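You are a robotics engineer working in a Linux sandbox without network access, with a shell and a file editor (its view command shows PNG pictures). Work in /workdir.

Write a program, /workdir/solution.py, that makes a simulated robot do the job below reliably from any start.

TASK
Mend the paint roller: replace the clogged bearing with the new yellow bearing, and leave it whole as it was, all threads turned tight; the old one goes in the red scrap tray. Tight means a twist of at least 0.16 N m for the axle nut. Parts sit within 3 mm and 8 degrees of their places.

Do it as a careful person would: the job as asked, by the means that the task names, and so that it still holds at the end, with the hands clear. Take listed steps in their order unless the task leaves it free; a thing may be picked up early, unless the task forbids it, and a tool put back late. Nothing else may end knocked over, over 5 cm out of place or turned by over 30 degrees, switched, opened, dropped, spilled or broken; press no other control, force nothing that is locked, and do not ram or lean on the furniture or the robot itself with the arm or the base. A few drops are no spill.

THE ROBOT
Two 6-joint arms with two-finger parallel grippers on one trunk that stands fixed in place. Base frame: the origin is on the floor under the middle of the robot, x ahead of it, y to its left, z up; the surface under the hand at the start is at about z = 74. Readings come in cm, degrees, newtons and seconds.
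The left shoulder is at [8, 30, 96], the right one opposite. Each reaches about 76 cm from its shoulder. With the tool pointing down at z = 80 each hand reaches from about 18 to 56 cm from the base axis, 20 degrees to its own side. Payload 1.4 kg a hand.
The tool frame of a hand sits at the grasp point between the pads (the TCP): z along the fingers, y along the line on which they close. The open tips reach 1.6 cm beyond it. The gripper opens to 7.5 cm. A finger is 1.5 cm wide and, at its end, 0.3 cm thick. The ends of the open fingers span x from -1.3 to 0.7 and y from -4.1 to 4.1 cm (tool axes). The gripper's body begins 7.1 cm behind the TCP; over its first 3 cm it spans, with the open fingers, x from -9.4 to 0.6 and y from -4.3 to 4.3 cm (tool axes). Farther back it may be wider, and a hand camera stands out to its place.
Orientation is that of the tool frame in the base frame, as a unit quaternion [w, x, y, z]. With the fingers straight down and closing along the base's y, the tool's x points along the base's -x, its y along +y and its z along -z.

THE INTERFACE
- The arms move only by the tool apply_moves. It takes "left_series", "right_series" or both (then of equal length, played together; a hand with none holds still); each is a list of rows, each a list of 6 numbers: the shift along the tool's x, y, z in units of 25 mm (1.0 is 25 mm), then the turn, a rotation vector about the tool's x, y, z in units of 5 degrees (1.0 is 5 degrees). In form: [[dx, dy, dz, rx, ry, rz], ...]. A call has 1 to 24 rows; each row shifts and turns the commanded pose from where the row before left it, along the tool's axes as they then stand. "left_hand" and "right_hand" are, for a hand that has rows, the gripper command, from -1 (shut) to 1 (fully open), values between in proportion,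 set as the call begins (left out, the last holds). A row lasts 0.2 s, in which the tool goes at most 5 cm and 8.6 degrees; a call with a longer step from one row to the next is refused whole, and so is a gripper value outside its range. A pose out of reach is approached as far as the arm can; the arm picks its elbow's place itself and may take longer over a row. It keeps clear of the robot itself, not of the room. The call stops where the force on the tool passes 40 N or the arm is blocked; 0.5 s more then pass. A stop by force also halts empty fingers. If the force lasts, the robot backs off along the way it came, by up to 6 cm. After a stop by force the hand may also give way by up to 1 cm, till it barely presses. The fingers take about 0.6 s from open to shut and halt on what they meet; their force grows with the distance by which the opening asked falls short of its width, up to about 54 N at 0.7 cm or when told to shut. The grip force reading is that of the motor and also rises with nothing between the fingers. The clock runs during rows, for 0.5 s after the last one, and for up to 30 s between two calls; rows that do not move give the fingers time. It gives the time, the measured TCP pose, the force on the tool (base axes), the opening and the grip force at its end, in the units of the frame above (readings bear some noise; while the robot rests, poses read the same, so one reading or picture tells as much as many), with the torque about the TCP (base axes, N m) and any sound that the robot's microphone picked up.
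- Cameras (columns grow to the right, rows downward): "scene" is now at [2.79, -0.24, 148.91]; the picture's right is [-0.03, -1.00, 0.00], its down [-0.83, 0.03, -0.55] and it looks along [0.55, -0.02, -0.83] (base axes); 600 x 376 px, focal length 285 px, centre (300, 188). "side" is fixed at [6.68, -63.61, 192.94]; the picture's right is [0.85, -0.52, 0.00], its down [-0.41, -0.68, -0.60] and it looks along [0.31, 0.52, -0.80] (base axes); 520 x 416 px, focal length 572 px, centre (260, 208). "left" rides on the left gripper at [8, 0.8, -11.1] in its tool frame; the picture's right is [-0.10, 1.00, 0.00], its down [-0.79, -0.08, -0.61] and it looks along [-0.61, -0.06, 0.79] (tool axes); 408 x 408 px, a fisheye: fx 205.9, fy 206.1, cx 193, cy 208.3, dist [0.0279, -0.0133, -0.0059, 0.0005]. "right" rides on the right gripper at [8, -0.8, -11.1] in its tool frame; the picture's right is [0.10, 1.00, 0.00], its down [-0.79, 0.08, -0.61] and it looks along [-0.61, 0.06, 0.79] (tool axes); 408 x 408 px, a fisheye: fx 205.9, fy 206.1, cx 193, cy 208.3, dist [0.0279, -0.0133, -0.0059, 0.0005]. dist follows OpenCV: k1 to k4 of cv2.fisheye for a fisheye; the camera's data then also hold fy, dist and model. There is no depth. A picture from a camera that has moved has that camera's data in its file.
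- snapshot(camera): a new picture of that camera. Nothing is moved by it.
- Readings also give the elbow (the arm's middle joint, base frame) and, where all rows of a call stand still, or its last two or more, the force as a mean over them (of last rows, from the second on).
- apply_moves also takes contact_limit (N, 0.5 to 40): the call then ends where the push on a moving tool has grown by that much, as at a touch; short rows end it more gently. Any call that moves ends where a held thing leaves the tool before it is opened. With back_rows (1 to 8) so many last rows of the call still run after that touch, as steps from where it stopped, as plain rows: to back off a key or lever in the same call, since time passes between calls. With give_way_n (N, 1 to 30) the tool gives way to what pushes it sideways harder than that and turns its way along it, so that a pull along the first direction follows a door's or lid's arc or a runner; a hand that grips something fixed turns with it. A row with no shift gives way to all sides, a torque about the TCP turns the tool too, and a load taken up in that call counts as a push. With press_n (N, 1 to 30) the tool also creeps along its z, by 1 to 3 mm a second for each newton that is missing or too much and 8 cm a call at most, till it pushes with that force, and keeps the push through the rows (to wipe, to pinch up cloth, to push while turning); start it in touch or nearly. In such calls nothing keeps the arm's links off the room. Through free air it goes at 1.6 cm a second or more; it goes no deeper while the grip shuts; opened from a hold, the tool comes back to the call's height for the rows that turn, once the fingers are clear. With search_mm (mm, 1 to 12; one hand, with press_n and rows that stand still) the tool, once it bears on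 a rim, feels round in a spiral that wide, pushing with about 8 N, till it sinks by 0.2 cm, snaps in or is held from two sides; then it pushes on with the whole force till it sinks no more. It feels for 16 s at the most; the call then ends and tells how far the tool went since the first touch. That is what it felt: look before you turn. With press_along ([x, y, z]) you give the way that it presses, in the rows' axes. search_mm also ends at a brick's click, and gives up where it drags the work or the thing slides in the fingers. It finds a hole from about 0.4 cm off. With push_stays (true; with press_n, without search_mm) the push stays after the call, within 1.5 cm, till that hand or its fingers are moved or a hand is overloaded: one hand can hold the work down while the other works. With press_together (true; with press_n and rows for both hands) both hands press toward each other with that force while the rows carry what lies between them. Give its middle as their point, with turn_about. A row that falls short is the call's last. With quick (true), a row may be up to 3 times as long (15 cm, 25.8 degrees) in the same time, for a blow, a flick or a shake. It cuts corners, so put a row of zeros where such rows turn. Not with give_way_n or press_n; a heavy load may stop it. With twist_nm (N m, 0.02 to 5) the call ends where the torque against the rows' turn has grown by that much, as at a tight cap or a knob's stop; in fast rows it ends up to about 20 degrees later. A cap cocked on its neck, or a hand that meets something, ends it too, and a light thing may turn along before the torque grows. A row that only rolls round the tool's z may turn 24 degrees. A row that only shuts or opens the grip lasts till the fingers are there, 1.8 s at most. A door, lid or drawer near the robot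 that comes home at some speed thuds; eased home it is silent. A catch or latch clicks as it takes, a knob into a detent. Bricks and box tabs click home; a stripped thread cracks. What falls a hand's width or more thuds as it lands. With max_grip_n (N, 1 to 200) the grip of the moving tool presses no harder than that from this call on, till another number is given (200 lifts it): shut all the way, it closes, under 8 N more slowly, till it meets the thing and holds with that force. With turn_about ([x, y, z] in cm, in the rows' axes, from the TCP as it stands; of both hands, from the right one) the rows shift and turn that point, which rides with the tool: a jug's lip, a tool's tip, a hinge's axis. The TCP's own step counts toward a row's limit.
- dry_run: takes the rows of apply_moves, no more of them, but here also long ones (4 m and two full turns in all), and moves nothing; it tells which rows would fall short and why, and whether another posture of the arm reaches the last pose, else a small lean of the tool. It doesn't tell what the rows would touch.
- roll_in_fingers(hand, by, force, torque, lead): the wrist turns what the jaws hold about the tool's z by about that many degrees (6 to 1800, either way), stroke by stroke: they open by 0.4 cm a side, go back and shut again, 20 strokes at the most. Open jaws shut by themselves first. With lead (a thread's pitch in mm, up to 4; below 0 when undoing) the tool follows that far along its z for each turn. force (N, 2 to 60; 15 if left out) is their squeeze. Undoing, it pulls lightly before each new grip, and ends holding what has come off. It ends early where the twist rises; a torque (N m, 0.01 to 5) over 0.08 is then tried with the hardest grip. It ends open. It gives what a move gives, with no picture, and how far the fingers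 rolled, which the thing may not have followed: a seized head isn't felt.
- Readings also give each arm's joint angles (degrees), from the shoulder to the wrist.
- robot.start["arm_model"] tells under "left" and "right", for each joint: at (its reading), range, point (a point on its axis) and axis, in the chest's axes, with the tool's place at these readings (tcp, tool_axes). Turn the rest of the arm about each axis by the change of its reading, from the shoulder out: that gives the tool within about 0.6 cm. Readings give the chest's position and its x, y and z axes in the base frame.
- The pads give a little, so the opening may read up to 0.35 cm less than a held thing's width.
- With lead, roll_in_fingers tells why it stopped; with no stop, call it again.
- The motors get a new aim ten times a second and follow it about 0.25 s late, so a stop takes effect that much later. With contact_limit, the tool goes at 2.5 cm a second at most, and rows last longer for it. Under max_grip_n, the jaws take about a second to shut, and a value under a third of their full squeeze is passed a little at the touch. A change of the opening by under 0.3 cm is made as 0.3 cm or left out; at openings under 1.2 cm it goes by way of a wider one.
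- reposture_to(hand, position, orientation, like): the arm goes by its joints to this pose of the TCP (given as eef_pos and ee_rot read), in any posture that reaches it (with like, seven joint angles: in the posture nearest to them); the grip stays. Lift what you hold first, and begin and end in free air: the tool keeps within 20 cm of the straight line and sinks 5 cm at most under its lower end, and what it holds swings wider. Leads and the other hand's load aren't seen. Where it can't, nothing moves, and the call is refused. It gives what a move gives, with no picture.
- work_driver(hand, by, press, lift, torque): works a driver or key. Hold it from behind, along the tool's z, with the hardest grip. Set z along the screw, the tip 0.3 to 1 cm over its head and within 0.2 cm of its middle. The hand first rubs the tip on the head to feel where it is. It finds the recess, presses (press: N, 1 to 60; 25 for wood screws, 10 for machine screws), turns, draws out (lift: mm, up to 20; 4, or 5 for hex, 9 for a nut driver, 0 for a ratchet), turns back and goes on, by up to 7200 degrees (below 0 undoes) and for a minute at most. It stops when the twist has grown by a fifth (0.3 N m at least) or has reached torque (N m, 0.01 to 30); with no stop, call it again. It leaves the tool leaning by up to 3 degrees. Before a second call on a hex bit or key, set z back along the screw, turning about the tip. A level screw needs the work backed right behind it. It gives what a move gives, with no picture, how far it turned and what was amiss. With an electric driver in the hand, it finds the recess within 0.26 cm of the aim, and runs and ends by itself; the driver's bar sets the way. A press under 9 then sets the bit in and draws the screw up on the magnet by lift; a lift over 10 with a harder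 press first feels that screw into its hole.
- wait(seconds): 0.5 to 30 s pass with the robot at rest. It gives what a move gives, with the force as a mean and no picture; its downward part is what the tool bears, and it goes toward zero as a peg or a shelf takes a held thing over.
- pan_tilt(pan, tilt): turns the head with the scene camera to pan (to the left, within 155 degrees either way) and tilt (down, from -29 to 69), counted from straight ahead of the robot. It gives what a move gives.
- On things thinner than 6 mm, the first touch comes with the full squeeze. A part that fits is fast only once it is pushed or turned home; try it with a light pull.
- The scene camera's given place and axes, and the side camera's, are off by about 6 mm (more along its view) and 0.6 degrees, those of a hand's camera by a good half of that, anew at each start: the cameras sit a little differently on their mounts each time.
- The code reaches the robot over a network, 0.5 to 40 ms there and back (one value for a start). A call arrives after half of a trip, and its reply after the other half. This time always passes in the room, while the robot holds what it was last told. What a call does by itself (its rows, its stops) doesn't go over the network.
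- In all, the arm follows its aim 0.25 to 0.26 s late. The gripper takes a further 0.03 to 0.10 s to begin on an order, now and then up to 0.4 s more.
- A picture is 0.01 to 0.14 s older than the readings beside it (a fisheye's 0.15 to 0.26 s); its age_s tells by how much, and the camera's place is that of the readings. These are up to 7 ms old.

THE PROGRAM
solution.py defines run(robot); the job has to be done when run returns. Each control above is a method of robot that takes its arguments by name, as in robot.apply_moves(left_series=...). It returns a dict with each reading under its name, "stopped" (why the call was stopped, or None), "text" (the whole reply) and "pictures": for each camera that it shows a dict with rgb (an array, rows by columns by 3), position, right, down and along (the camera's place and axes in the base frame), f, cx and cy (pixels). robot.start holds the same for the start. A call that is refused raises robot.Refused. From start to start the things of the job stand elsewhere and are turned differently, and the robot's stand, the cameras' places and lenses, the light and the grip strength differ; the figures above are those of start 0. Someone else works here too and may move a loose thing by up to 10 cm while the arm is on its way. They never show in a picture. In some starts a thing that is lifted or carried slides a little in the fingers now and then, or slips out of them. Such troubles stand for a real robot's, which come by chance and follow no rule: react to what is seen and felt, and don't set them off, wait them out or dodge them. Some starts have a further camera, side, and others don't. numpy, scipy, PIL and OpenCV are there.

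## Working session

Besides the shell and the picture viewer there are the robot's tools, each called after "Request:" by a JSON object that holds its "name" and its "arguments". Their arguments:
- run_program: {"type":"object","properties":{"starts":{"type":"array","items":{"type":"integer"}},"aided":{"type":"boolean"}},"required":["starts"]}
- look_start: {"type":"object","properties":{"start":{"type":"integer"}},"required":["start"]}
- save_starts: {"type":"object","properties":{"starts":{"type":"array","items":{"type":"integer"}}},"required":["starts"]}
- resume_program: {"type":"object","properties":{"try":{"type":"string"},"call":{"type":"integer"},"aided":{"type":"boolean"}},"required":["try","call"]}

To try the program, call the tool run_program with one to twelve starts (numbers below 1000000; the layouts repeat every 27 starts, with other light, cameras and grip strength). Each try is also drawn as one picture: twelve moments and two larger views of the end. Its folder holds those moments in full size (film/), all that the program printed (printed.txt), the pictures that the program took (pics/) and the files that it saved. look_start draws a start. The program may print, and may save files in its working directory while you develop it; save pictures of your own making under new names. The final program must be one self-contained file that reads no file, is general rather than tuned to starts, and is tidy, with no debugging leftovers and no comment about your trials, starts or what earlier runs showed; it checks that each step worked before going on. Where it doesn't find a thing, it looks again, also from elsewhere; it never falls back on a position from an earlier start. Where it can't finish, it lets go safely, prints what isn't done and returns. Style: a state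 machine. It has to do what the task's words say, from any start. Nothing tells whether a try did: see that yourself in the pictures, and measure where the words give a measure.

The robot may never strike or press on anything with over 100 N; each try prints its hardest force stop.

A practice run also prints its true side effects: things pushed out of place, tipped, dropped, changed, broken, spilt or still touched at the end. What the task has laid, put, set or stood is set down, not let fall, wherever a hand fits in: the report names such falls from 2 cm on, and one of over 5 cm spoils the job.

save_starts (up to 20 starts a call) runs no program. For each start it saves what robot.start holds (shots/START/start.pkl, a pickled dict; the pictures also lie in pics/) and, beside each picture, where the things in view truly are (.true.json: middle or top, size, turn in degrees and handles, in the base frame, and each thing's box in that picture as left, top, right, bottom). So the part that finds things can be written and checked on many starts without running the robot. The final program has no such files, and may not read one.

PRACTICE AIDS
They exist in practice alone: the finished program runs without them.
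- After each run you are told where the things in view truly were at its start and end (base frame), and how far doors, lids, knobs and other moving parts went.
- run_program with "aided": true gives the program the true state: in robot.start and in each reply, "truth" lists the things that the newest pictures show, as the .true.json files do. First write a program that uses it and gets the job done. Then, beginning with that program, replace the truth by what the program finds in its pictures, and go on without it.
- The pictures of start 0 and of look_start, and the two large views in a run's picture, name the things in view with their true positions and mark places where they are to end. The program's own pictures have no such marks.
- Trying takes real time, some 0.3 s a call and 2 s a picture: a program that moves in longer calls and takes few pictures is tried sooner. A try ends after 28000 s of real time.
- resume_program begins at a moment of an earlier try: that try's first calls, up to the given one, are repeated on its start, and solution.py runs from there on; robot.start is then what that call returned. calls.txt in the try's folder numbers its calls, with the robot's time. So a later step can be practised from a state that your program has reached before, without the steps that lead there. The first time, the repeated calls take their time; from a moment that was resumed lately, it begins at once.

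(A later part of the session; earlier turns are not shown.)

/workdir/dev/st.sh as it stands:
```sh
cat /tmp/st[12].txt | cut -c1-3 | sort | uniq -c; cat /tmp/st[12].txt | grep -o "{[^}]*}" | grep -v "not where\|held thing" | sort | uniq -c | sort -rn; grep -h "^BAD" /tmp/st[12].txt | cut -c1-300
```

```bash
cd /workdir && cat dev/summ.sh dev/seg.sh && bash dev/st.sh | tail -30
```

```text
#!/bin/bash
cd /workdir; for d in runs/$1*; do echo "== $d: $(grep -c 'after tap' $d/out.txt) taps; $(grep -o '^\[[0-9]*\] \(unscrew\|take_off\|put_on\|seat\|screw_on\|tighten\|scrap\|finish\|search\|give_up\)' $d/out.txt | sed 's/\[//; s/\] \(...\).*/\1/' | tr '\n' ' ')"; grep "STOP\|SOUND\|Trouble\|Error\|Not done" $d/out.txt | grep -v "stopped in row.*torque grew" | cut -c1-130 | head -${2:-8}; done
#!/bin/bash
# seg.sh RUN a b [width]
awk -v a=$2 -v b=$3 '{n=substr($1,2,length($1)-2)+0; if(n>=a&&n<=b)print}' /workdir/runs/$1/out.txt | sed 's/  */ /g; s/\[ /[/g; s/ \]/]/g' | cut -c1-${4:-190}
      1 BAD
    195 OK 
     12 {left hand finds no free way.}
      1 {right hand finds no free way.}
      1 {left hand cannot get at new bearing.}
      1 {Not done: new bearing is not on axle; sleeve is not on the}
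BAD 48 2067 ['move_new'] left 258 calls 43s l:nut>-1,-17 l:end>2,-9 l:sle>-4,-12 l:clo>-4,-26 MOVED new 14.3,-9.7 {new bearing is not where it was.} {left hand finds no free way.} {left hand finds no free way.} {left hand finds no free way.} {left hand finds no free way.} {left hand finds no free wa
```

```bash
cd /workdir && cat src/f_job.py
```

```text
# ---------------------------------------------------------------- the job

THREAD = 0.87                    # how far the nut rises till it is off
STROKE = 150.0                   # the wrist's turn, in degrees, between two grips of the nut
RISE = 0.15 * STROKE / 360       # the nut's way in a stroke
TIGHT, TIGHT_ENOUGH = 0.34, 0.28       # twists as they are read, with up to 0.1 N m of the wrist's own friction
CENTRED = 0.2                    # how far from the axle the sleeve may be seen
MOST_TROUBLES = 12


class Job:
    """The state machine: each state is a method that returns the next one."""

    def __init__(self, robot):
        self.link, self.bench = Link(robot), Bench()
        self.hands = [Hand(self.link, side, self.bench) for side in ("left", "right")]
        self.hand = None                   # the one that works on the roller
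        self.threaded, self.tight, self.rounds = True, False, 0
        self.misplaced, self.reseats = None, 0         # a part on the axle that has to be put on anew
        self.reserved = {}
        self.entry = None                  # where, from the plate's middle, parts have been found to go on the axle

    def run(self):
        state, troubles = self.survey, 0
        while state:
            try:
                state = state()
            except (Trouble, np.linalg.LinAlgError) as trouble:
                print(f"Trouble: {trouble}.")
                troubles += 1
                state = self.recover if troubles <= MOST_TROUBLES else self.give_up

    def choose(self):
        """Picks the next step by what is on the axle."""
        bench = self.bench
        if bench.stack != bench.mended[:len(bench.stack)] or self.misplaced in bench.stack:
            return self.unscrew if bench.stack[-1] is bench.nut else self.take_off
        if bench.stack != bench.mended:
            return self.put_on
        if not self.tight:
            return self.screw_on
        return self.finish if bench.in_tray else self.scrap

    # -- finding things

    def survey(self):
        for hand in self.hands:
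            hand.stand_by()
        for pan, tilt in ((0, 55), (-30, 58), (30, 58), (-60, 58), (60, 58), (0, 40)):
            self.link.call("pan_tilt", pan=pan, tilt=tilt)
            self.link.call("wait", seconds=0.5)
            view = self.link.view("scene")
            board = find_board(view, lambda pose: sum((hand.body(pose) for hand in self.hands), []))
            if board:
                break
        else:
            raise Trouble("the work board is nowhere in sight")
        for hand in self.hands:
            hand.board = board
        view.pose = board.inv @ view.pose
        self.bench.tray = find_tray(view, [])
        self.hand = max(self.hands, key=lambda hand: hand.plan_grasp(self.bench.nut)[1])
        self.use(self.hand)
        return self.search

    def use(self, hand):
        """Gets the other hand out of the way, and this one ready."""
        for other in self.hands:
            if other is not hand:
                other.park()
        if not hand.calibrated:
            hand.calibrate(np.zeros(3) if hand is self.hand else np.array([4.0, -44.0, 0.0]))
        return hand

    def lookouts(self):
        """Views of the board, one after another, from more and more places."""
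        for roll in (0, 60, -60):
            for y in (-14, -28, 0):
                yield self.hand, self.use(self.hand).overlook(np.array([4.0, y, 0.0]), roll)
        for hand in self.hands:
            if hand is not self.hand:
                for y in (-28, -42):
                    yield hand, self.use(hand).overlook(np.array([4.0, y, 0.0]))

    def search(self):
        """Finds the parts whose places are not known."""
        lost = [part for part in self.bench.parts if part.pose is None]
        for hand, view in self.lookouts() if lost else ():
            for part in lost:
                part.pose = part.pose or hand.spot(part, view)
            if all(part.pose for part in lost):
                break
        for part in lost:
            if part.pose is None:
                raise Trouble(f"the {part.name} is nowhere in sight")
        return self.choose if self.reserved else self.reserve

    def seen_on_axle(self, part):
        """Looks from above, from up to three sides, whether a part is the top one on the axle."""
        hand, bench = self.use(self.hand), self.bench
        heights = [part.pose.p[2] if part.pose else part.seat + THREAD * (part is bench.nut)]
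        for roll in (0, 50, -50):
            view, sights = hand.overlook(np.zeros(3), roll), []
            for height in (part.seat, HUB_TOP) if part is bench.sleeve else heights:
                part.pose = upright(*hand.plate.p[:2], height)
                sights.append((hand.measure(part, view, 0.13), part.pose))
            agreement, part.pose = max(sights, key=lambda sight: sight[0])
            if agreement:
                if part is bench.sleeve and part.pose.p[2] > part.seat:
                    self.misplaced = part
                return True
        part.pose = None
        return False

    def inspect(self):
        """Checks what is known against fresh views: a part may have been moved, or have fallen on the axle."""
        bench, stack = self.bench, self.bench.stack
        for part in bench.parts:
            if part.pose is None and len(stack) < 4 and part.seat == bench.mended[len(stack)].seat and self.seen_on_axle(part):
                stack.append(part)
                self.threaded = part is bench.nut
        while stack and not self.seen_on_axle(stack[-1]):
            stack.pop()
            self.tight = False
        view = self.hand.overlook(np.array([4.0, -14.0, 0.0]))
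        for part in bench.parts:
            if part.pose and part not in stack and not (part is bench.clogged and bench.in_tray):
                if not self.hand.measure(part, view):
                    part.pose = None
        return self.search

    # -- when something has gone wrong

    def empty(self, hand):
        """Sets down what a hand holds, or notes that it is gone, and lifts the hand clear."""
        bench, part = self.bench, hand.held
        if part and hand.grips(part):
            if hand.from_axle(hand.pose @ hand.grip) < 2:
                self.lift_clear(hand)
            return self.put_aside(hand)
        if part:
            part.pose = hand.held = None
            bench.stack = [other for other in bench.stack if other is not part]
        if hand.opening == 0:
            hand.set_opening(max(hand.width + 1.0, part.opening if part else 0))
        below = ABOVE_AXLE + 2 - hand.pose.p[2]
        if hand.calibrated and below > 0:
            with suppress(Trouble):
                hand.move(hand.pose.shifted((below if hand.from_axle(hand.pose) < 3.5 else 3) * UP), speed=0.8)

    def recover(self):
        if self.hand is None or not self.hand.calibrated:
            return self.survey
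        if self.threaded and self.hand.held is self.bench.nut:
            self.hand.held = None
        for hand in self.hands:
            self.empty(hand)
        return self.inspect

    def give_up(self):
        bench = self.bench
        for hand in self.hands if self.hand else ():
            for step in (self.empty, Hand.lower_and_open, Hand.park):
                with suppress(Trouble, np.linalg.LinAlgError):
                    step(hand)
        undone = [f"the {part.name} is not on the axle" for part in bench.mended if part not in bench.stack]
        undone += ["the nut is not tightened"] * (not self.tight) + ["the clogged bearing is not in the tray"] * (not bench.in_tray)
        print("Not done:", "; ".join(undone) or "the hands are not parked")

    # -- loose parts

    def room_at(self, spots, part):
        """The share that spots have of the room that a part needs; the hand needs much of it beside tall things."""
        bench = self.bench
        things = [(self.hand.plate((x, 0, 0)), 2.0, 4.0 if x and part.wall else 9.0) for x in range(0, 20, 3)]
        things += [(bench.tray.p, 8.0, 3.5)] if bench.tray else []
        for other in bench.parts:
            place = self.reserved.get(other) if other in bench.stack else other.pose and other.pose.p
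            if other is not part and place is not None:
                together = {part, other} in ({bench.sleeve, bench.new}, {bench.sleeve, bench.clogged})
                things.append((place, other.radius, 9.0 if together else 3.5))
        return np.min([(np.linalg.norm((spots - place)[:, :2], axis=1) - radius - part.radius) / gap
                       for place, radius, gap in things], axis=0)

    def spots_for(self, hand, part, grip, receiver=None, lean=None):
        """The places on the board that a hand, and a receiver with that lean, can reach; the best first."""
        spots = level_grid((BOARD[0] + 3, 15, -44, PLATE[2] - 3.9), 1.0).reshape(-1, 3)
        spots = spots[(spots[:, 0] > BOARD[0] + 1 + part.pieces[0][0]) & (hand.distance(spots) < hand.span(grip))]
        far = np.linalg.norm(spots, axis=1)
        if receiver not in (None, hand):
            far = np.maximum(hand.distance(spots), receiver.distance(spots))
        if receiver:
            far = far + (80 if receiver is hand else 20) * (receiver.distance(spots) > receiver.span(part.grip(lean)))
        room = self.room_at(spots, part)
        return spots[np.argsort(far / 80 - np.minimum(room, 1.0) + 9 * (room < 0.25))]

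    def receiver_of(self, part):
        return (self.scrapper(), 30) if part is self.bench.clogged else ()

    def reserve(self):
        """Shares out the room on the board among the parts that will come off."""
        for part in self.bench.stack * 4:
            for spot in self.spots_for(self.hand, part, part.grip(), *self.receiver_of(part))[:1]:
                self.reserved[part] = spot
        return self.choose

    def put_aside(self, hand, receiver=None, lean=None):
        """Sets the held part down on the best place that the hand, and a receiver with that lean, get well at."""
        part = hand.held
        spots = self.spots_for(hand, part, hand.grip, *((receiver, lean) if receiver else self.receiver_of(part)))
        spots = spots[self.room_at(spots, part) > 0.15][:80]
        for least, taker in ((0.4, receiver), (0.05, receiver), (0.05, None)):
            for spot in spots:
                if hand.plan_release(part, spot, hand.grip)[1] > least:
                    if not taker or taker.plan_release(part, spot, part.grip(lean))[1] > least:
                        return hand.set_down(spot)
        raise Trouble(f"there is no free place for the {part.name}")

    def fetch(self, part, hand, leans):
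        """Picks up a loose part; if it is out of that hand's reach, it is first moved nearer."""
        for _ in range(3):
            lean, score = hand.best_lean(part, leans)
            if score >= 0:
                return self.use(hand).pick_up(part, lean)
            farther = (30, 40) if part.wall else (10, 25, 40)
            options = [(*h.best_lean(part, (part.lean, *farther)), h) for h in (hand, *self.hands)]
            lean, score, helper = max(options, key=lambda option: min(option[1], 0.2))
            self.use(helper).pick_up(part, lean)
            self.put_aside(helper, hand, leans[-1])
        raise Trouble(f"the {part.name} cannot be brought within reach")

    # -- the nut

    def at_nut(self, angle, rise=0.0):
        """The tool's pose on the nut, at an angle from the middle of the wrist's range."""
        nut = self.bench.nut
        return upright(*nut.pose.p + rise * UP, self.hand.outward(nut.pose.p) + angle) @ nut.grip().inv

    def turn_wrist(self, to, rise=(0.0, 0.0), step=7.5, **options):
        """Turns the hand about the nut to an angle, in rows of `step` degrees, going from one height to another."""
        hand = self.hand
        now = wrapped(heading_of(hand.tool_at(hand.aim)) - hand.outward(self.bench.nut.pose.p))
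        hand.move(*[self.at_nut(*row) for row in np.linspace((now, rise[0]), (to, rise[1]), int(abs(to - now) / step) + 2)],
                  speed=2.7, **options)

    def regrip_nut(self, angle, force=HARD_GRIP):
        hand, nut = self.hand, self.bench.nut
        hand.set_opening(nut.width + 1.3)
        self.turn_wrist(angle, (0.5, 0.5))
        hand.move(self.at_nut(angle, 0.1), speed=0.2, rest=0)
        hand.settle(self.at_nut(angle), 0.12, 0.1)
        hand.shut(force)
        if not hand.grips(nut):
            raise Trouble("the fingers missed the nut")

    def measure_nut(self):
        """Corrects the nut's place by sight; returns its height over its seat, by its parallax against the end bearing."""
        hand, nut, below = self.hand, self.bench.nut, self.bench.end_bearing
        view, z = hand.look(), nut.pose.p[2]
        if hand.measure(below, view):
            pose, agreement, _ = nut.fit(view, upright(*below.pose.p[:2], z), (0.04, 0.04, 0.4, 0.3, 0.3))
            z = pose.p[2] if agreement > 0.6 else z
        nut.pose.p[2] = np.clip((nut.pose.p[2] + z) / 2, nut.seat, nut.seat + THREAD + 0.1)
        hand.measure(nut, view)
        return z - nut.seat

    def nut_is_free(self):
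        """A light pull tells whether the nut has left its thread."""
        hand = self.hand
        tool, before = hand.tool_at(hand.aim), hand.pose.p[2]
        hand.move(tool.shifted(0.7 * UP), speed=0.4)
        free = hand.pose.p[2] - before > 0.3
        if not free:
            hand.move(tool)
        return free

    def unscrew(self):
        hand, nut = self.hand, self.bench.nut
        self.threaded, self.tight = True, False
        hand.approach(nut)
        for count in range(36):
            self.regrip_nut(-STROKE / 2)
            self.turn_wrist(STROKE / 2, (0, RISE))
            nut.pose = nut.pose.shifted(RISE * UP)
            if nut.pose.p[2] > nut.seat + THREAD + 0.03 and count % 2 == 0:
                nut.pose.p[2] = nut.seat + THREAD + 0.04
                hand.hold(nut)
                if self.nut_is_free():
                    self.threaded = False
                    return self.set_aside
                hand.held = None
            if count % 4 == 3:
                self.measure_nut()
        raise Trouble("the nut does not come off")

    def screw_on(self):
        """Runs the nut down to its seat, stroke by stroke, in a light grip that slips before the twist gets high."""
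        hand, nut = self.hand, self.bench.nut
        self.threaded, spare = True, 2
        if hand.held:
            hand.held, nut.pose = None, upright(*nut.pose.p[:2], nut.seat + THREAD - 0.1)
        else:
            hand.approach(nut)
            self.regrip_nut(STROKE / 2, LIGHT_GRIP)
        for count in range(26):
            watch = {"step": 5.0, "twist_nm": 0.25} if nut.pose.p[2] < nut.seat + 0.15 else {}
            try:
                self.turn_wrist(-STROKE / 2, (-0.1, -0.1 - RISE), **watch)
            except Stopped:
                break
            spare -= nut.pose.p[2] < nut.seat + RISE
            nut.pose.p[2] = max(nut.pose.p[2] - RISE, nut.seat)
            if spare < 0 or (watch and hand.reading("ft_torque")[2] > 0.22):
                break
            if count % 2 == 0:
                self.measure_nut()
            self.regrip_nut(STROKE / 2, LIGHT_GRIP)
        return self.tighten

    def tighten(self):
        """Turns the nut by small steps till the twist is there, or till the fingers roll over its corners."""
        hand, nut, most = self.hand, self.bench.nut, 0.0
        hand.set_opening(nut.width + 1.3)
        hand.move(hand.pose.shifted(0.6 * UP), speed=0.3)
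        self.measure_nut()
        self.regrip_nut(20)
        for angle in np.arange(18.5, -20, -1.5):
            self.turn_wrist(angle)
            twist = hand.reading("ft_torque")[2]
            most = max(most, twist)
            if most > TIGHT or most > max(TIGHT_ENOUGH, twist + 0.1):
                break
        hand.let_go(nut, nut.pose)
        if most < TIGHT_ENOUGH:
            self.rounds += 1
            if self.rounds % 5 == 0:
                raise Trouble("the nut does not get tight")
        elif self.measure_nut() > 0.4:
            self.misplaced = nut
            raise Trouble("the nut has jammed above its seat")
        else:
            self.tight = True
        return self.choose

    # -- taking the roller apart

    def take_off(self):
        part = self.bench.stack[-1]
        self.hand.take(part, higher=0.2 if part is self.bench.end_bearing else 0.0)
        return self.set_aside

    def lift_clear(self, hand):
        """Lifts the held part along the axle till it is seen above it."""
        part, heading = hand.held, heading_of(hand.pose)
        if part.wall and (hand.pose @ hand.grip).p[2] < HUB_TOP:
            hand.carry(upright(*hand.plate.p[:2], HUB_TOP + 2, heading), 0.4)
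            hand.held_pose()
        for _ in range(3):
            hand.carry(upright(*hand.plate.p[:2], ABOVE_AXLE, heading), 0.5)
            if hand.held_pose().p[2] > AXLE_TOP + 0.5:
                self.bench.stack = [other for other in self.bench.stack if other is not part]
                self.misplaced = None if part is self.misplaced else self.misplaced
                return
        raise Trouble(f"the {part.name} does not come off the axle")

    def set_aside(self):
        self.lift_clear(self.hand)
        self.put_aside(self.hand)
        return self.choose

    # -- putting it together

    def slip_over(self, place, edge, heading):
        """Lowers the held part past an edge at that height; where it catches, it lifts and tries beside. Returns where."""
        hand = self.hand
        through = edge - (0.22 if hand.held is self.bench.nut else 0.4)
        for count in range(28):
            spot = place + 0.07 * np.sqrt(count) * np.array([np.cos(2.4 * count), np.sin(2.4 * count)])
            if hand.tap(upright(*spot, edge, heading), 0.8) < through:
                return spot
        raise Trouble(f"the {hand.held.name} does not go on")

    def put_on(self):
        """Fetches the next part and threads it on the axle; the sleeve also has to go over the bearing's hub."""
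        hand, bench = self.hand, self.bench
        part = bench.mended[len(bench.stack)]
        self.fetch(part, hand, (part.lean,))
        heading, score = hand.plan_axle(part, hand.grip)
        if score < 0:
            raise Trouble(f"the {part.name} lies badly in the fingers")
        hand.travel(upright(*hand.plate.p[:2], ABOVE_AXLE, heading) @ hand.grip.inv)
        hand.held_pose()
        place = hand.plate.p[:2]
        if part is bench.sleeve:
            place = upright(*place, 0, heading)(-CORE)[:2]
            hand.align(upright(*place, AXLE_TOP + 1.0, heading), 0.3, 2)
            hand.carry(upright(*place, HUB_TOP + 1.2, heading))
            hand.held_pose()
            self.slip_over(place, HUB_TOP, heading)
        else:
            if self.entry is None:
                self.entry = 0.1 * unit((hand.shoulder - hand.plate.p)[:2])
            self.entry = self.slip_over(place + self.entry, AXLE_TOP, heading) - place
        bench.stack.append(part)
        return self.screw_on if part is bench.nut else self.seat

    def seat(self):
        """Lowers the held part to its seat, lets go, and checks that it sits there.

        The core may stick on a hub, short of its seat; the end bearing, which the axle guides, then presses it home.
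        """
        hand, bench, part = self.hand, self.bench, self.hand.held
        goal = upright(*hand.plate.p[:2], part.seat, heading_of(hand.pose))
        if part is bench.sleeve:
            goal = goal @ Pose(-CORE / 2)
        above, short = (0.9, 0.3) if part is bench.end_bearing else (0.4, 0.85)
        for _ in range(3):
            hand.carry(goal.shifted((above + 0.2) * UP), 0.4)
            hand.align(goal.shifted(above * UP), 0.1, 2)
            hand.carry(goal.shifted(-0.35 * UP), 0.2)
            if part is bench.end_bearing and hand.held_pose().p[2] > part.seat + 0.2:
                hand.press(goal)
            if hand.held_pose().p[2] < part.seat + short:
                break
        else:
            self.misplaced = bench.sleeve if part is bench.end_bearing else None
            raise Trouble(f"the {part.name} does not get down to its seat")
        hand.let_go(part, goal)
        if not hand.measure(part, hand.look()):
            raise Trouble(f"the {part.name} is not seen on its seat")
        if part is bench.sleeve and hand.from_axle(part.pose) > CENTRED and self.reseats < 3:
            self.reseats += 1
            hand.take(part)
            return self.seat
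        return self.choose

    # -- the scrap

    def scrapper(self):
        """The hand that is nearer to the tray."""
        tray = self.bench.tray.p if self.bench.tray else np.array([9.0, BOARD[2], 0.0])
        return min(self.hands, key=lambda hand: hand.distance(tray))

    def locate_tray(self, hand):
        bench = self.bench
        point = bench.tray.p if bench.tray else np.array([9.0, BOARD[2] + 8, 0.0])
        for roll, y in ((0, 0), (50, 0), (-50, 0), (0, 12)):
            tray = find_tray(hand.overlook(point + (0, y, 0), roll), hand.solids(bench.tray))
            if tray:
                bench.tray = tray
                return
        raise Trouble("the scrap tray is nowhere in sight")

    def tray_is_there(self, hand):
        view, ring = hand.look(), self.bench.tray(4 * circle(30) + TRAY_FLOOR * UP)
        ring = ring[view.sees(ring, hand.solids(self.bench.tray))]
        return len(ring) > 0 and view.look_up(red(*tints(view)), view.project(ring)).mean() > 0.75

    def scrap(self):
        bench, hand = self.bench, self.scrapper()
        self.locate_tray(self.use(hand))
        self.fetch(bench.clogged, hand, (10, 25, 35))
        for _ in range(3):
            hand.bring_over(bench.tray(TRAY_FLOOR * UP))
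            if self.tray_is_there(hand):
                break
            self.locate_tray(hand)
        hand.set_down(bench.tray(TRAY_FLOOR * UP), 0.15)
        if not self.tray_is_there(hand):
            raise Trouble("the clogged bearing is not seen in the tray")
        bench.in_tray = True
        return self.choose

    def finish(self):
        for hand in self.hands:
            hand.park()
        print("Done: the roller is whole with its new bearing, the nut is tight, and the clogged bearing is in the tray.")


def run(robot):
    Job(robot).run()
```

```bash
cd /workdir && cat src/e_hand.py
```

```text
# ---------------------------------------------------------------- a hand at the bench

LIGHT_GRIP, HARD_GRIP = 20, 50


def hand_balls(width):
    """Centres in the tool frame, and radii, of balls that cover the gripper, the wrist and the camera."""
    balls = []
    for z in np.arange(1.4, -6.3, -0.95):
        back, thick = min(0.0, 1.03 * z - 1.4), 0.3 * (2.2 - z)
        for x in np.linspace(0.7 - thick / 2, back + thick / 2, int(2 + (0.7 - back) / (thick + 0.5))):
            balls += [(x, side * (width + thick) / 2, z, thick / 2 + 0.15) for side in (-1, 1)]
    balls += [(x, y, -8.6, 1.7) for x in np.linspace(-8, -0.9, 4) for y in np.linspace(-3, 3, 5)]
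    balls += [(-4.4, 0, z, 3.6) for z in (-12, -15, -18, -21, -24)] + [(-8.4, 0, -16.6, 4)]
    balls += [(x, 0, -13.2, 1.5) for x in (1, 3, 5)] + [(8.4, 0, -12.2, 3.0)]
    balls = np.array(balls)
    return balls[:, :3], balls[:, 3]


class Bench:
    """What stands where; `stack` lists the parts on the axle from below."""

    def __init__(self):
        self.parts = self.clogged, self.new, self.sleeve, self.end_bearing, self.nut = roller_parts()
        self.stack = [self.clogged, self.sleeve, self.end_bearing, self.nut]
        self.mended = [self.new, self.sleeve, self.end_bearing, self.nut]
        for part in self.stack:
            part.pose = upright(0, 0, part.seat)
        self.tray, self.in_tray = None, False


class Hand(Arm):
    """An arm that knows the bench: it keeps clear of things, and takes and sets down parts."""
    ROW_WEIGHTS = np.array([1.0, 1.0, 0.7, 0.45, 0.4, 0.4])     # bounds on the tool's way, in cm for a joint's degree

    def __init__(self, link, side, bench):
        super().__init__(link, side)
        self.bench, self.held, self.grip = bench, None, None
        self.calibrated, self.resting = False, None

    def solids(self, *but):
        """What stands on the bench, the axle first, and the arm's own foot."""
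        solids = frame_solids(self.plate) + self.body(self.board)[:2]
        for part in self.bench.parts:
            if part.pose and part not in but:
                solids += part.solids()
        if self.bench.tray and self.bench.tray not in but:
            solids += tray_walls(self.bench.tray)
        return solids

    def floor(self, points, margin=0.0):
        """The height of the table, the board or the base plate under points, or within a margin of them."""
        on_board, on_plate = inset(BOARD, points) > -margin, inset(PLATE, self.plate.inv(points)) > -margin
        return np.where(on_plate, PLATE_TOP, np.where(on_board, 0.0, TABLE_TOP))

    # -- planning

    def distance(self, points):
        """The level distance from the shoulder to points."""
        return np.linalg.norm((points - self.shoulder)[..., :2], axis=-1)

    def from_axle(self, pose):
        return np.linalg.norm((pose.p - self.plate.p)[:2])

    def outward(self, point):
        """The heading from the shoulder to a point."""
        x, y, _ = point - self.shoulder
        return np.degrees(np.arctan2(y, x))

    def reach(self, pose):
        """As joints_for, whatever the arm's posture is now."""
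        outward = self.outward(pose.p)
        swing, roll = wrapped(outward - self.outward(self.tool_at(self.home).p)), wrapped(heading_of(pose) - outward)
        first, last = np.sign(self.kinematics.axes[[0, 5], 2])
        return self.joints_for(pose, np.array([self.home[0] + first * swing, 35, 80, 45, 90, last * roll]))

    def clearance(self, poses, width, solids, load=None):
        """The least room that the hand, and the part in it, have at each of the poses."""
        centres, radii = hand_balls(width)
        if load is not None:
            disc = np.vstack([circle(14) * (load.radius - 0.5), circle(6) * (load.radius - 0.5) / 2, np.zeros(3)])
            rims = np.vstack([disc + z * UP for z in np.linspace(0.5, load.height - 0.5, int(load.height) + 1)])
            centres, radii = np.vstack([centres, self.grip(rims)]), np.r_[radii, np.full(len(rims), 0.6)]
        points = np.vstack([pose(centres) for pose in poses])
        limits = [BOARD[1] - points[:, 0], 4 * (points[:, 2] - self.floor(points, 0.5))]
        room = np.min([solid.distance(points) for solid in solids] + limits, axis=0)
        return (room.reshape(len(poses), -1) - radii).min(1)

    def best_lean(self, part, leans):
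        """The first lean, of those given, with which the hand gets well at a part, and its score."""
        scores = [min(self.plan_grasp(part, lean)[1], 0.85) for lean in leans]
        return leans[np.argmax(scores)], max(scores)

    def span(self, grip):
        """How far from its shoulder the hand gets well at a part on the board with that grip."""
        near, far, way = 30.0, 64.0, unit(-self.shoulder[:2])
        while far - near > 0.5:
            middle = (near + far) / 2
            place = np.r_[self.shoulder[:2] + middle * way, 2.5]
            fine = any(self.reach(upright(*place, self.outward(place) + roll) @ grip.inv)[1] > 8 for roll in (0, 105, -105))
            near, far = (middle, far) if fine else (near, middle)
        return near

    def best_heading(self, place, grip, rise, width, solids):
        """The heading at which a part with that grip is best reached at a place and above it, and a score (usable from 0)."""
        best = (None, -9.0)
        for roll in range(-110, 111, 10):
            heading = self.outward(place) + roll
            tool = upright(*place, heading) @ grip.inv
            margin = self.reach(tool.shifted(rise * UP))[1]
            if margin > 2:
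                margin = min(margin, self.reach(tool)[1])
                room = self.clearance([tool.shifted(z * UP) for z in np.linspace(0, rise, 4)], width, solids).min()
                score = min((margin - 2) / 13, (room - 0.5) / 2, 1.0) * (1 - abs(roll) / 1000)
                if score > best[1]:
                    best = (heading, score)
        return best

    def raised(self, pose, z):
        """The joint readings for a pose raised to a height, drawn in or out and leant as far as the reach asks, or None."""
        heading = turn([0, 0, self.outward(pose.p)])
        for k in (*range(12), -2, -4, -6):
            q, margin = self.reach(pose.nudged(np.r_[heading @ (-k, 0, z - pose.p[2]), heading @ (0, -2 * k, 0)]))
            if margin > 2:
                return q

    def travel(self, goal):
        """Goes to a pose through free air, as low as is safe."""
        here, (end, margin) = self.tool_at(self.aim), self.reach(goal)
        if margin < 0:
            raise Trouble(f"a pose is out of the {self.side} arm's reach")
        solids, best, way = self.solids(self.held), -0.8, None
        up, down = [self.aim], [end]
        for z in range(0, 37, 3):
            up += [self.raised(here, z)] if z > here.p[2] + 0.5 else []
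            down += [self.raised(goal, z)] if z > goal.p[2] + 0.5 else []
            if up[-1] is None or down[-1] is None:
                break
            path = up[:1]
            for q in up[1:] + down[::-1]:
                path += list(np.linspace(path[-1], q, int(abs(q - path[-1]) @ self.ROW_WEIGHTS / 3) + 2)[1:])
            fine = np.vstack([np.linspace(a, b, 2, endpoint=False) for a, b in zip(path, path[1:])] + [end])
            room = self.clearance([self.tool_at(q) for q in fine], self.width, solids, self.held)
            gone = np.r_[0, np.cumsum(abs(np.diff(fine, axis=0)) @ self.ROW_WEIGHTS)]
            needed = np.minimum(np.minimum(room[0] + gone / 12, room[-1] + (gone[-1] - gone) / 12) - 0.25, 2.0)
            spare = np.maximum(room - needed, np.minimum(room - 1.4, -0.1)).min()
            if spare > best + 0.1:
                best, way = spare, path
            if best > 0:
                break
        if way is None:
            raise Trouble(f"the {self.side} hand finds no free way")
        self.follow(way[1:])
        self.learn_trail(way[-1] - way[max(-3, -len(way))])

    def stand_by(self):
        """Lifts the hand from where it starts, and swings it out to its own side."""
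        if self.resting is not None:
            return self.park()
        self.move(self.pose.shifted([-2, 0, 9]))
        way = self.kinematics.points[0, 1] * self.kinematics.axes[0, 2]
        out = np.sign(self.kinematics.points[0, 1]) * self.outward(self.pose.p)
        self.resting = self.aim + np.eye(6)[0] * np.sign(way) * max(35 - out, 0)
        self.follow(np.linspace(self.aim, self.resting, 9)[1:])

    def park(self):
        if abs(self.aim - self.resting).max() > 1:
            self.travel(self.tool_at(self.resting))

    def overlook(self, point, roll=0.0, lean=15.0):
        """Takes a picture from above a point, or from as near to that as the arm gets."""
        outward = turn([0, 0, self.outward(point)])
        beyond = max(self.distance(point) - 38, 0)
        place = np.r_[point[:2], AXLE_TOP + 6] - outward @ (beyond + 2, 0, 0)
        self.travel(Pose(place, outward @ turn([0, -lean, 0]) @ tool_axes(roll)))
        return self.look()

    def calibrate(self, point):
        """Learns from views of the board how the hand and its camera truly lie."""
        for _ in range(3):
            self.forget()
            self.set_opening(7.5)
            views = [self.overlook(point)]
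            if self.calibrate_mount():
                self.forget()
                views += [self.overlook(point, roll) for roll in (0, 50, -50, 0)]
                self.calibrated = min(view.agreement for view in views[-2:]) > 0.55
                if self.calibrated:
                    return
            point = point - 6 * unit(point - (9, -26, 0))
        raise Trouble(f"the {self.side} hand's camera does not make out the board")

    # -- seeing parts

    def look(self):
        if self.held:
            self.held.pose = self.pose @ self.grip
        return self.take_view(self.solids())

    def measure(self, part, view, spread=0.3):
        """Finds a standing part near where it was, or near the axle if it is on it; returns the agreement, or 0."""
        guess = part.pose
        if part in self.bench.stack:
            guess, spread = upright(*self.plate.p[:2], guess.p[2]), 0.13
        pose, agreement, colour = part.fit(view, guess, (spread, spread, 0.04, 0.3, 0.3), self.solids(part))
        found = agreement > 0.45 and colour > 0.35
        part.pose = upright(*pose.p[:2], guess.p[2]) if found else guess
        return agreement * found

    def spot(self, part, view):
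        """Looks for a lost part all over a picture; returns the best pose, if there is one."""
        solids, best, found = self.solids(part), 0.6, None
        for place in part.likely_places(view, solids):
            guess = upright(*place[:2], self.floor(place))
            pose, agreement, colour = part.fit(view, guess, (0.5, 0.5, 0.04, 0.3, 0.3), solids)
            if min(agreement, colour) > best:
                best, found = min(agreement, colour), upright(*pose.p[:2], guess.p[2])
        return found

    def held_pose(self):
        """Looks where the held part is, and how it lies in the fingers, in which it may have slid."""
        view, part = self.look(), self.held
        if not self.grips(part):
            raise Trouble(f"the {part.name} has slipped out of the fingers")
        guess, solids, sway = view.tool @ self.grip, self.solids(part), 1.0 if part.wall else 0.3
        pose, agreement, colour = part.fit(view, guess, (0.1, 0.04, 0.05, sway, 0.7), solids, part.pinch)
        if agreement < 0.65 or np.linalg.norm(pose.p - guess.p) > 0.15:
            slid = part.fit(view, guess, (0.3, 0.05, 0.3, 2 * sway, 4.0), solids, part.pinch)
            if slid[1] > agreement + 0.12:
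                pose, agreement, colour = slid
        if agreement > 0.45 and colour > 0.35:
            self.grip = view.tool.inv @ pose
        part.pose = view.tool @ self.grip
        return part.pose

    # -- taking and setting down

    def rise_for(self, part):
        """How far the hand has to rise from its grasp till the fingertips are above the part, and above the axle."""
        top = AXLE_TOP - part.pose.p[2] if part in self.bench.stack else part.height
        return max(top, part.height) - part.pinch + 2.0

    def plan_axle(self, part, grip):
        """As best_heading, for the way between a part's seat and above the axle."""
        beside = self.solids(part, *self.bench.stack)[1:]
        return self.best_heading(np.r_[self.plate.p[:2], part.seat], grip, ABOVE_AXLE - part.seat, part.opening, beside)

    def plan_grasp(self, part, lean=None):
        if part in self.bench.stack:
            return self.plan_axle(part, part.grip(lean))
        return self.best_heading(part.pose.p, part.grip(lean), self.rise_for(part), part.opening, self.solids(part))

    def plan_release(self, part, place, grip):
        return self.best_heading(place, grip, 2.5, part.opening, self.solids(part))

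    def hover_over(self, part, lean=None):
        """Brings the open fingers above a part, wherever it has got to; returns the heading."""
        for _ in range(5):
            heading, score = self.plan_grasp(part, lean)
            if score < 0:
                raise Trouble(f"the {self.side} hand cannot get at the {part.name}")
            expected = part.pose.p
            self.set_opening(part.opening)
            self.travel(upright(*expected + self.rise_for(part) * UP, heading) @ part.grip(lean).inv)
            if not self.measure(part, self.look()) and part not in self.bench.stack:
                break
            if np.linalg.norm(part.pose.p - expected) < 1.0:
                return heading
        raise Trouble(f"the {part.name} is not where it was")

    def approach(self, part, lean=None, higher=0.0):
        """Brings the open fingers round a part; tells whether they got down that far."""
        def grasp(above=0.0):
            return upright(*part.pose.p + (higher + above) * UP, heading) @ part.grip(lean).inv

        heading, ready = self.hover_over(part, lean), 1.6 if part.wall else 0.7
        self.move(grasp(self.rise_for(part)), speed=0.4, rest=0)
        self.move(grasp(ready), speed=0.8)
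        if not self.measure(part, self.look(), 0.15) and part not in self.bench.stack:
            raise Trouble(f"the {part.name} is not between the fingers")
        if part.wall:
            self.settle(grasp(ready), 0.08, 0.3)
        self.move(grasp(0.1), speed=0.2)
        return self.settle(grasp(), 0.12, 0.08, tries=8)[2] > (-0.22 if part.wall else -0.3)

    def grips(self, part):
        return self.opening == 0 and abs(self.width - part.width) < 0.4

    def shut(self, force):
        """Shuts the fingers; a part that shifts between them may stop that early."""
        with suppress(Stopped):
            self.set_opening(0, max_grip_n=force)
        self.play([], 1, **{f"{self.side}_hand": -1.0})

    def hold(self, part):
        """Notes how a standing part lies in the fingers that have shut on it."""
        view, sway = self.look(), 2.0 if part.wall else 0.3
        part.pose = upright(*part.pose.p, heading_of(view.tool))
        pose = part.fit(view, part.pose, (0.13, 0.13, 0.04, sway, sway), self.solids(part), part.height / 2)[0]
        self.held, self.grip = part, view.tool.inv @ pose

    def take(self, part, lean=None, higher=0.0):
        """Grasps a part; where the fingers meet something wider or narrower, they try higher or lower."""
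        for _ in range(4):
            if self.approach(part, lean, higher):
                self.shut(LIGHT_GRIP)
                if not self.grips(part):
                    higher += 0.2 * np.sign(self.width - part.width)
                else:
                    self.hold(part)
                    ahead, _, above = (self.grip.inv @ part.grip(lean))((0, 0, part.pinch)) - (part.pinch + higher) * UP
                    if abs(ahead) < 0.5 and -0.4 < above < (0.22 if part.wall else 0.4):
                        return
            self.let_go(part, part.pose)
        raise Trouble(f"the fingers get no good hold of the {part.name}")

    def carry(self, pose, speed=0.6):
        self.move(pose @ self.grip.inv, speed=speed)

    def align(self, pose, within=0.06, looks=4):
        """Brings the held part to a pose by sight."""
        for _ in range(looks):
            self.settle(pose, 0.8 * within, 0.1 + within / 2, self.grip, 6 if self.held.wall else 12)
            error = self.held_pose().step_to(pose)
            if np.hypot(*error[:2]) < within and abs(error[2]) < 0.15 + within and np.hypot(*error[3:5]) < 1.0 + 4 * within:
                break

    def tap(self, pose, depth):
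        """Lowers the held part from just above a pose to below it; returns the height that it gets to.

        Only the shoulder moves, so that the other joints keep the aim by their friction.
        """
        q = self.joints_for(pose @ self.grip.inv)[0]
        down = np.eye(6)[1] / (pose.p[2] - (self.tool_at(q + np.eye(6)[1]) @ self.grip).p[2])
        above = self.tool_at(q - 0.3 * down) @ self.grip
        self.carry(above.shifted(0.1 * UP), 0.3)
        self.align(above, self.held.slack, 3)
        q = self.read_joints()
        way = (self.pose @ self.grip).p[2] - pose.p[2] + depth
        self.follow([q + d * down for d in np.linspace(0, way, 7)[1:]])
        felt = (self.pose @ self.grip).p[2]
        return max(felt, self.held_pose().p[2])

    def press(self, pose):
        """Presses the held part straight down toward a pose, harder and harder, and eases off again."""
        def height():
            return (self.pose @ self.grip).p[2] - pose.p[2]

        def straight():
            return self.joints_for(pose.shifted(height() * UP) @ self.grip.inv)[0]

        self.shut(HARD_GRIP)
        correction = np.zeros(6)
        for force in range(7, 35, 3):
            q = straight()
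            lever = np.degrees(derivative(lambda d: self.tool_at(q + d)(PAD)[2], 6)) / 100
            self.play(np.linspace(self.command, q + self.trail.mean(0) + correction - force * lever / self.STIFFNESS, 4)[1:], 1)
            correction += 0.5 * (straight() - self.read_joints())
            if height() < -0.25:
                break
        self.aim = straight()
        self.play(np.linspace(self.command, self.aim + self.trail.mean(0), 6)[1:], 1)

    def let_go(self, part, place):
        """Opens where the part stands, and rises clear of it."""
        tool = self.pose
        part.pose, self.held = upright(*place.p), None
        self.set_opening(part.opening)
        self.move(tool.shifted(self.rise_for(part) * UP), speed=0.8)

    def pick_up(self, part, lean=None):
        self.take(part, lean)
        self.carry(upright(*part.pose.p + 2.5 * UP, heading_of(self.pose)))
        self.held_pose()

    def bring_over(self, place):
        """Carries the held part to just above a place; returns its pose on that place."""
        heading, score = self.plan_release(self.held, place, self.grip)
        if score < 0:
            raise Trouble(f"the {self.side} hand cannot set the {self.held.name} down there")
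        self.travel(upright(*place + 2.5 * UP, heading) @ self.grip.inv)
        return upright(*place, heading)

    def set_down(self, place, within=0.4):
        """Stands the held part on a place."""
        part, goal = self.held, self.bring_over(place)
        self.held_pose()
        self.carry(goal.shifted(0.7 * UP))
        self.settle(goal.shifted(0.6 * UP), within, 0.3, self.grip)
        self.carry(goal.shifted(-0.25 * UP), 0.25)
        self.let_go(part, upright(*self.held_pose().p[:2], place[2]))
        if not self.measure(part, self.look()):
            raise Trouble(f"the {part.name} does not stand where it was set down")

    def lower_and_open(self):
        """The last resort: lowers a held part where it is, till it touches something, and lets go."""
        if self.held:
            pose = self.pose @ self.grip
            with suppress(Stopped):
                self.move(self.pose.shifted((self.floor(pose.p) - pose.p[2]) * UP), speed=0.4, contact_limit=6)
            self.let_go(self.held, self.pose @ self.grip)
```

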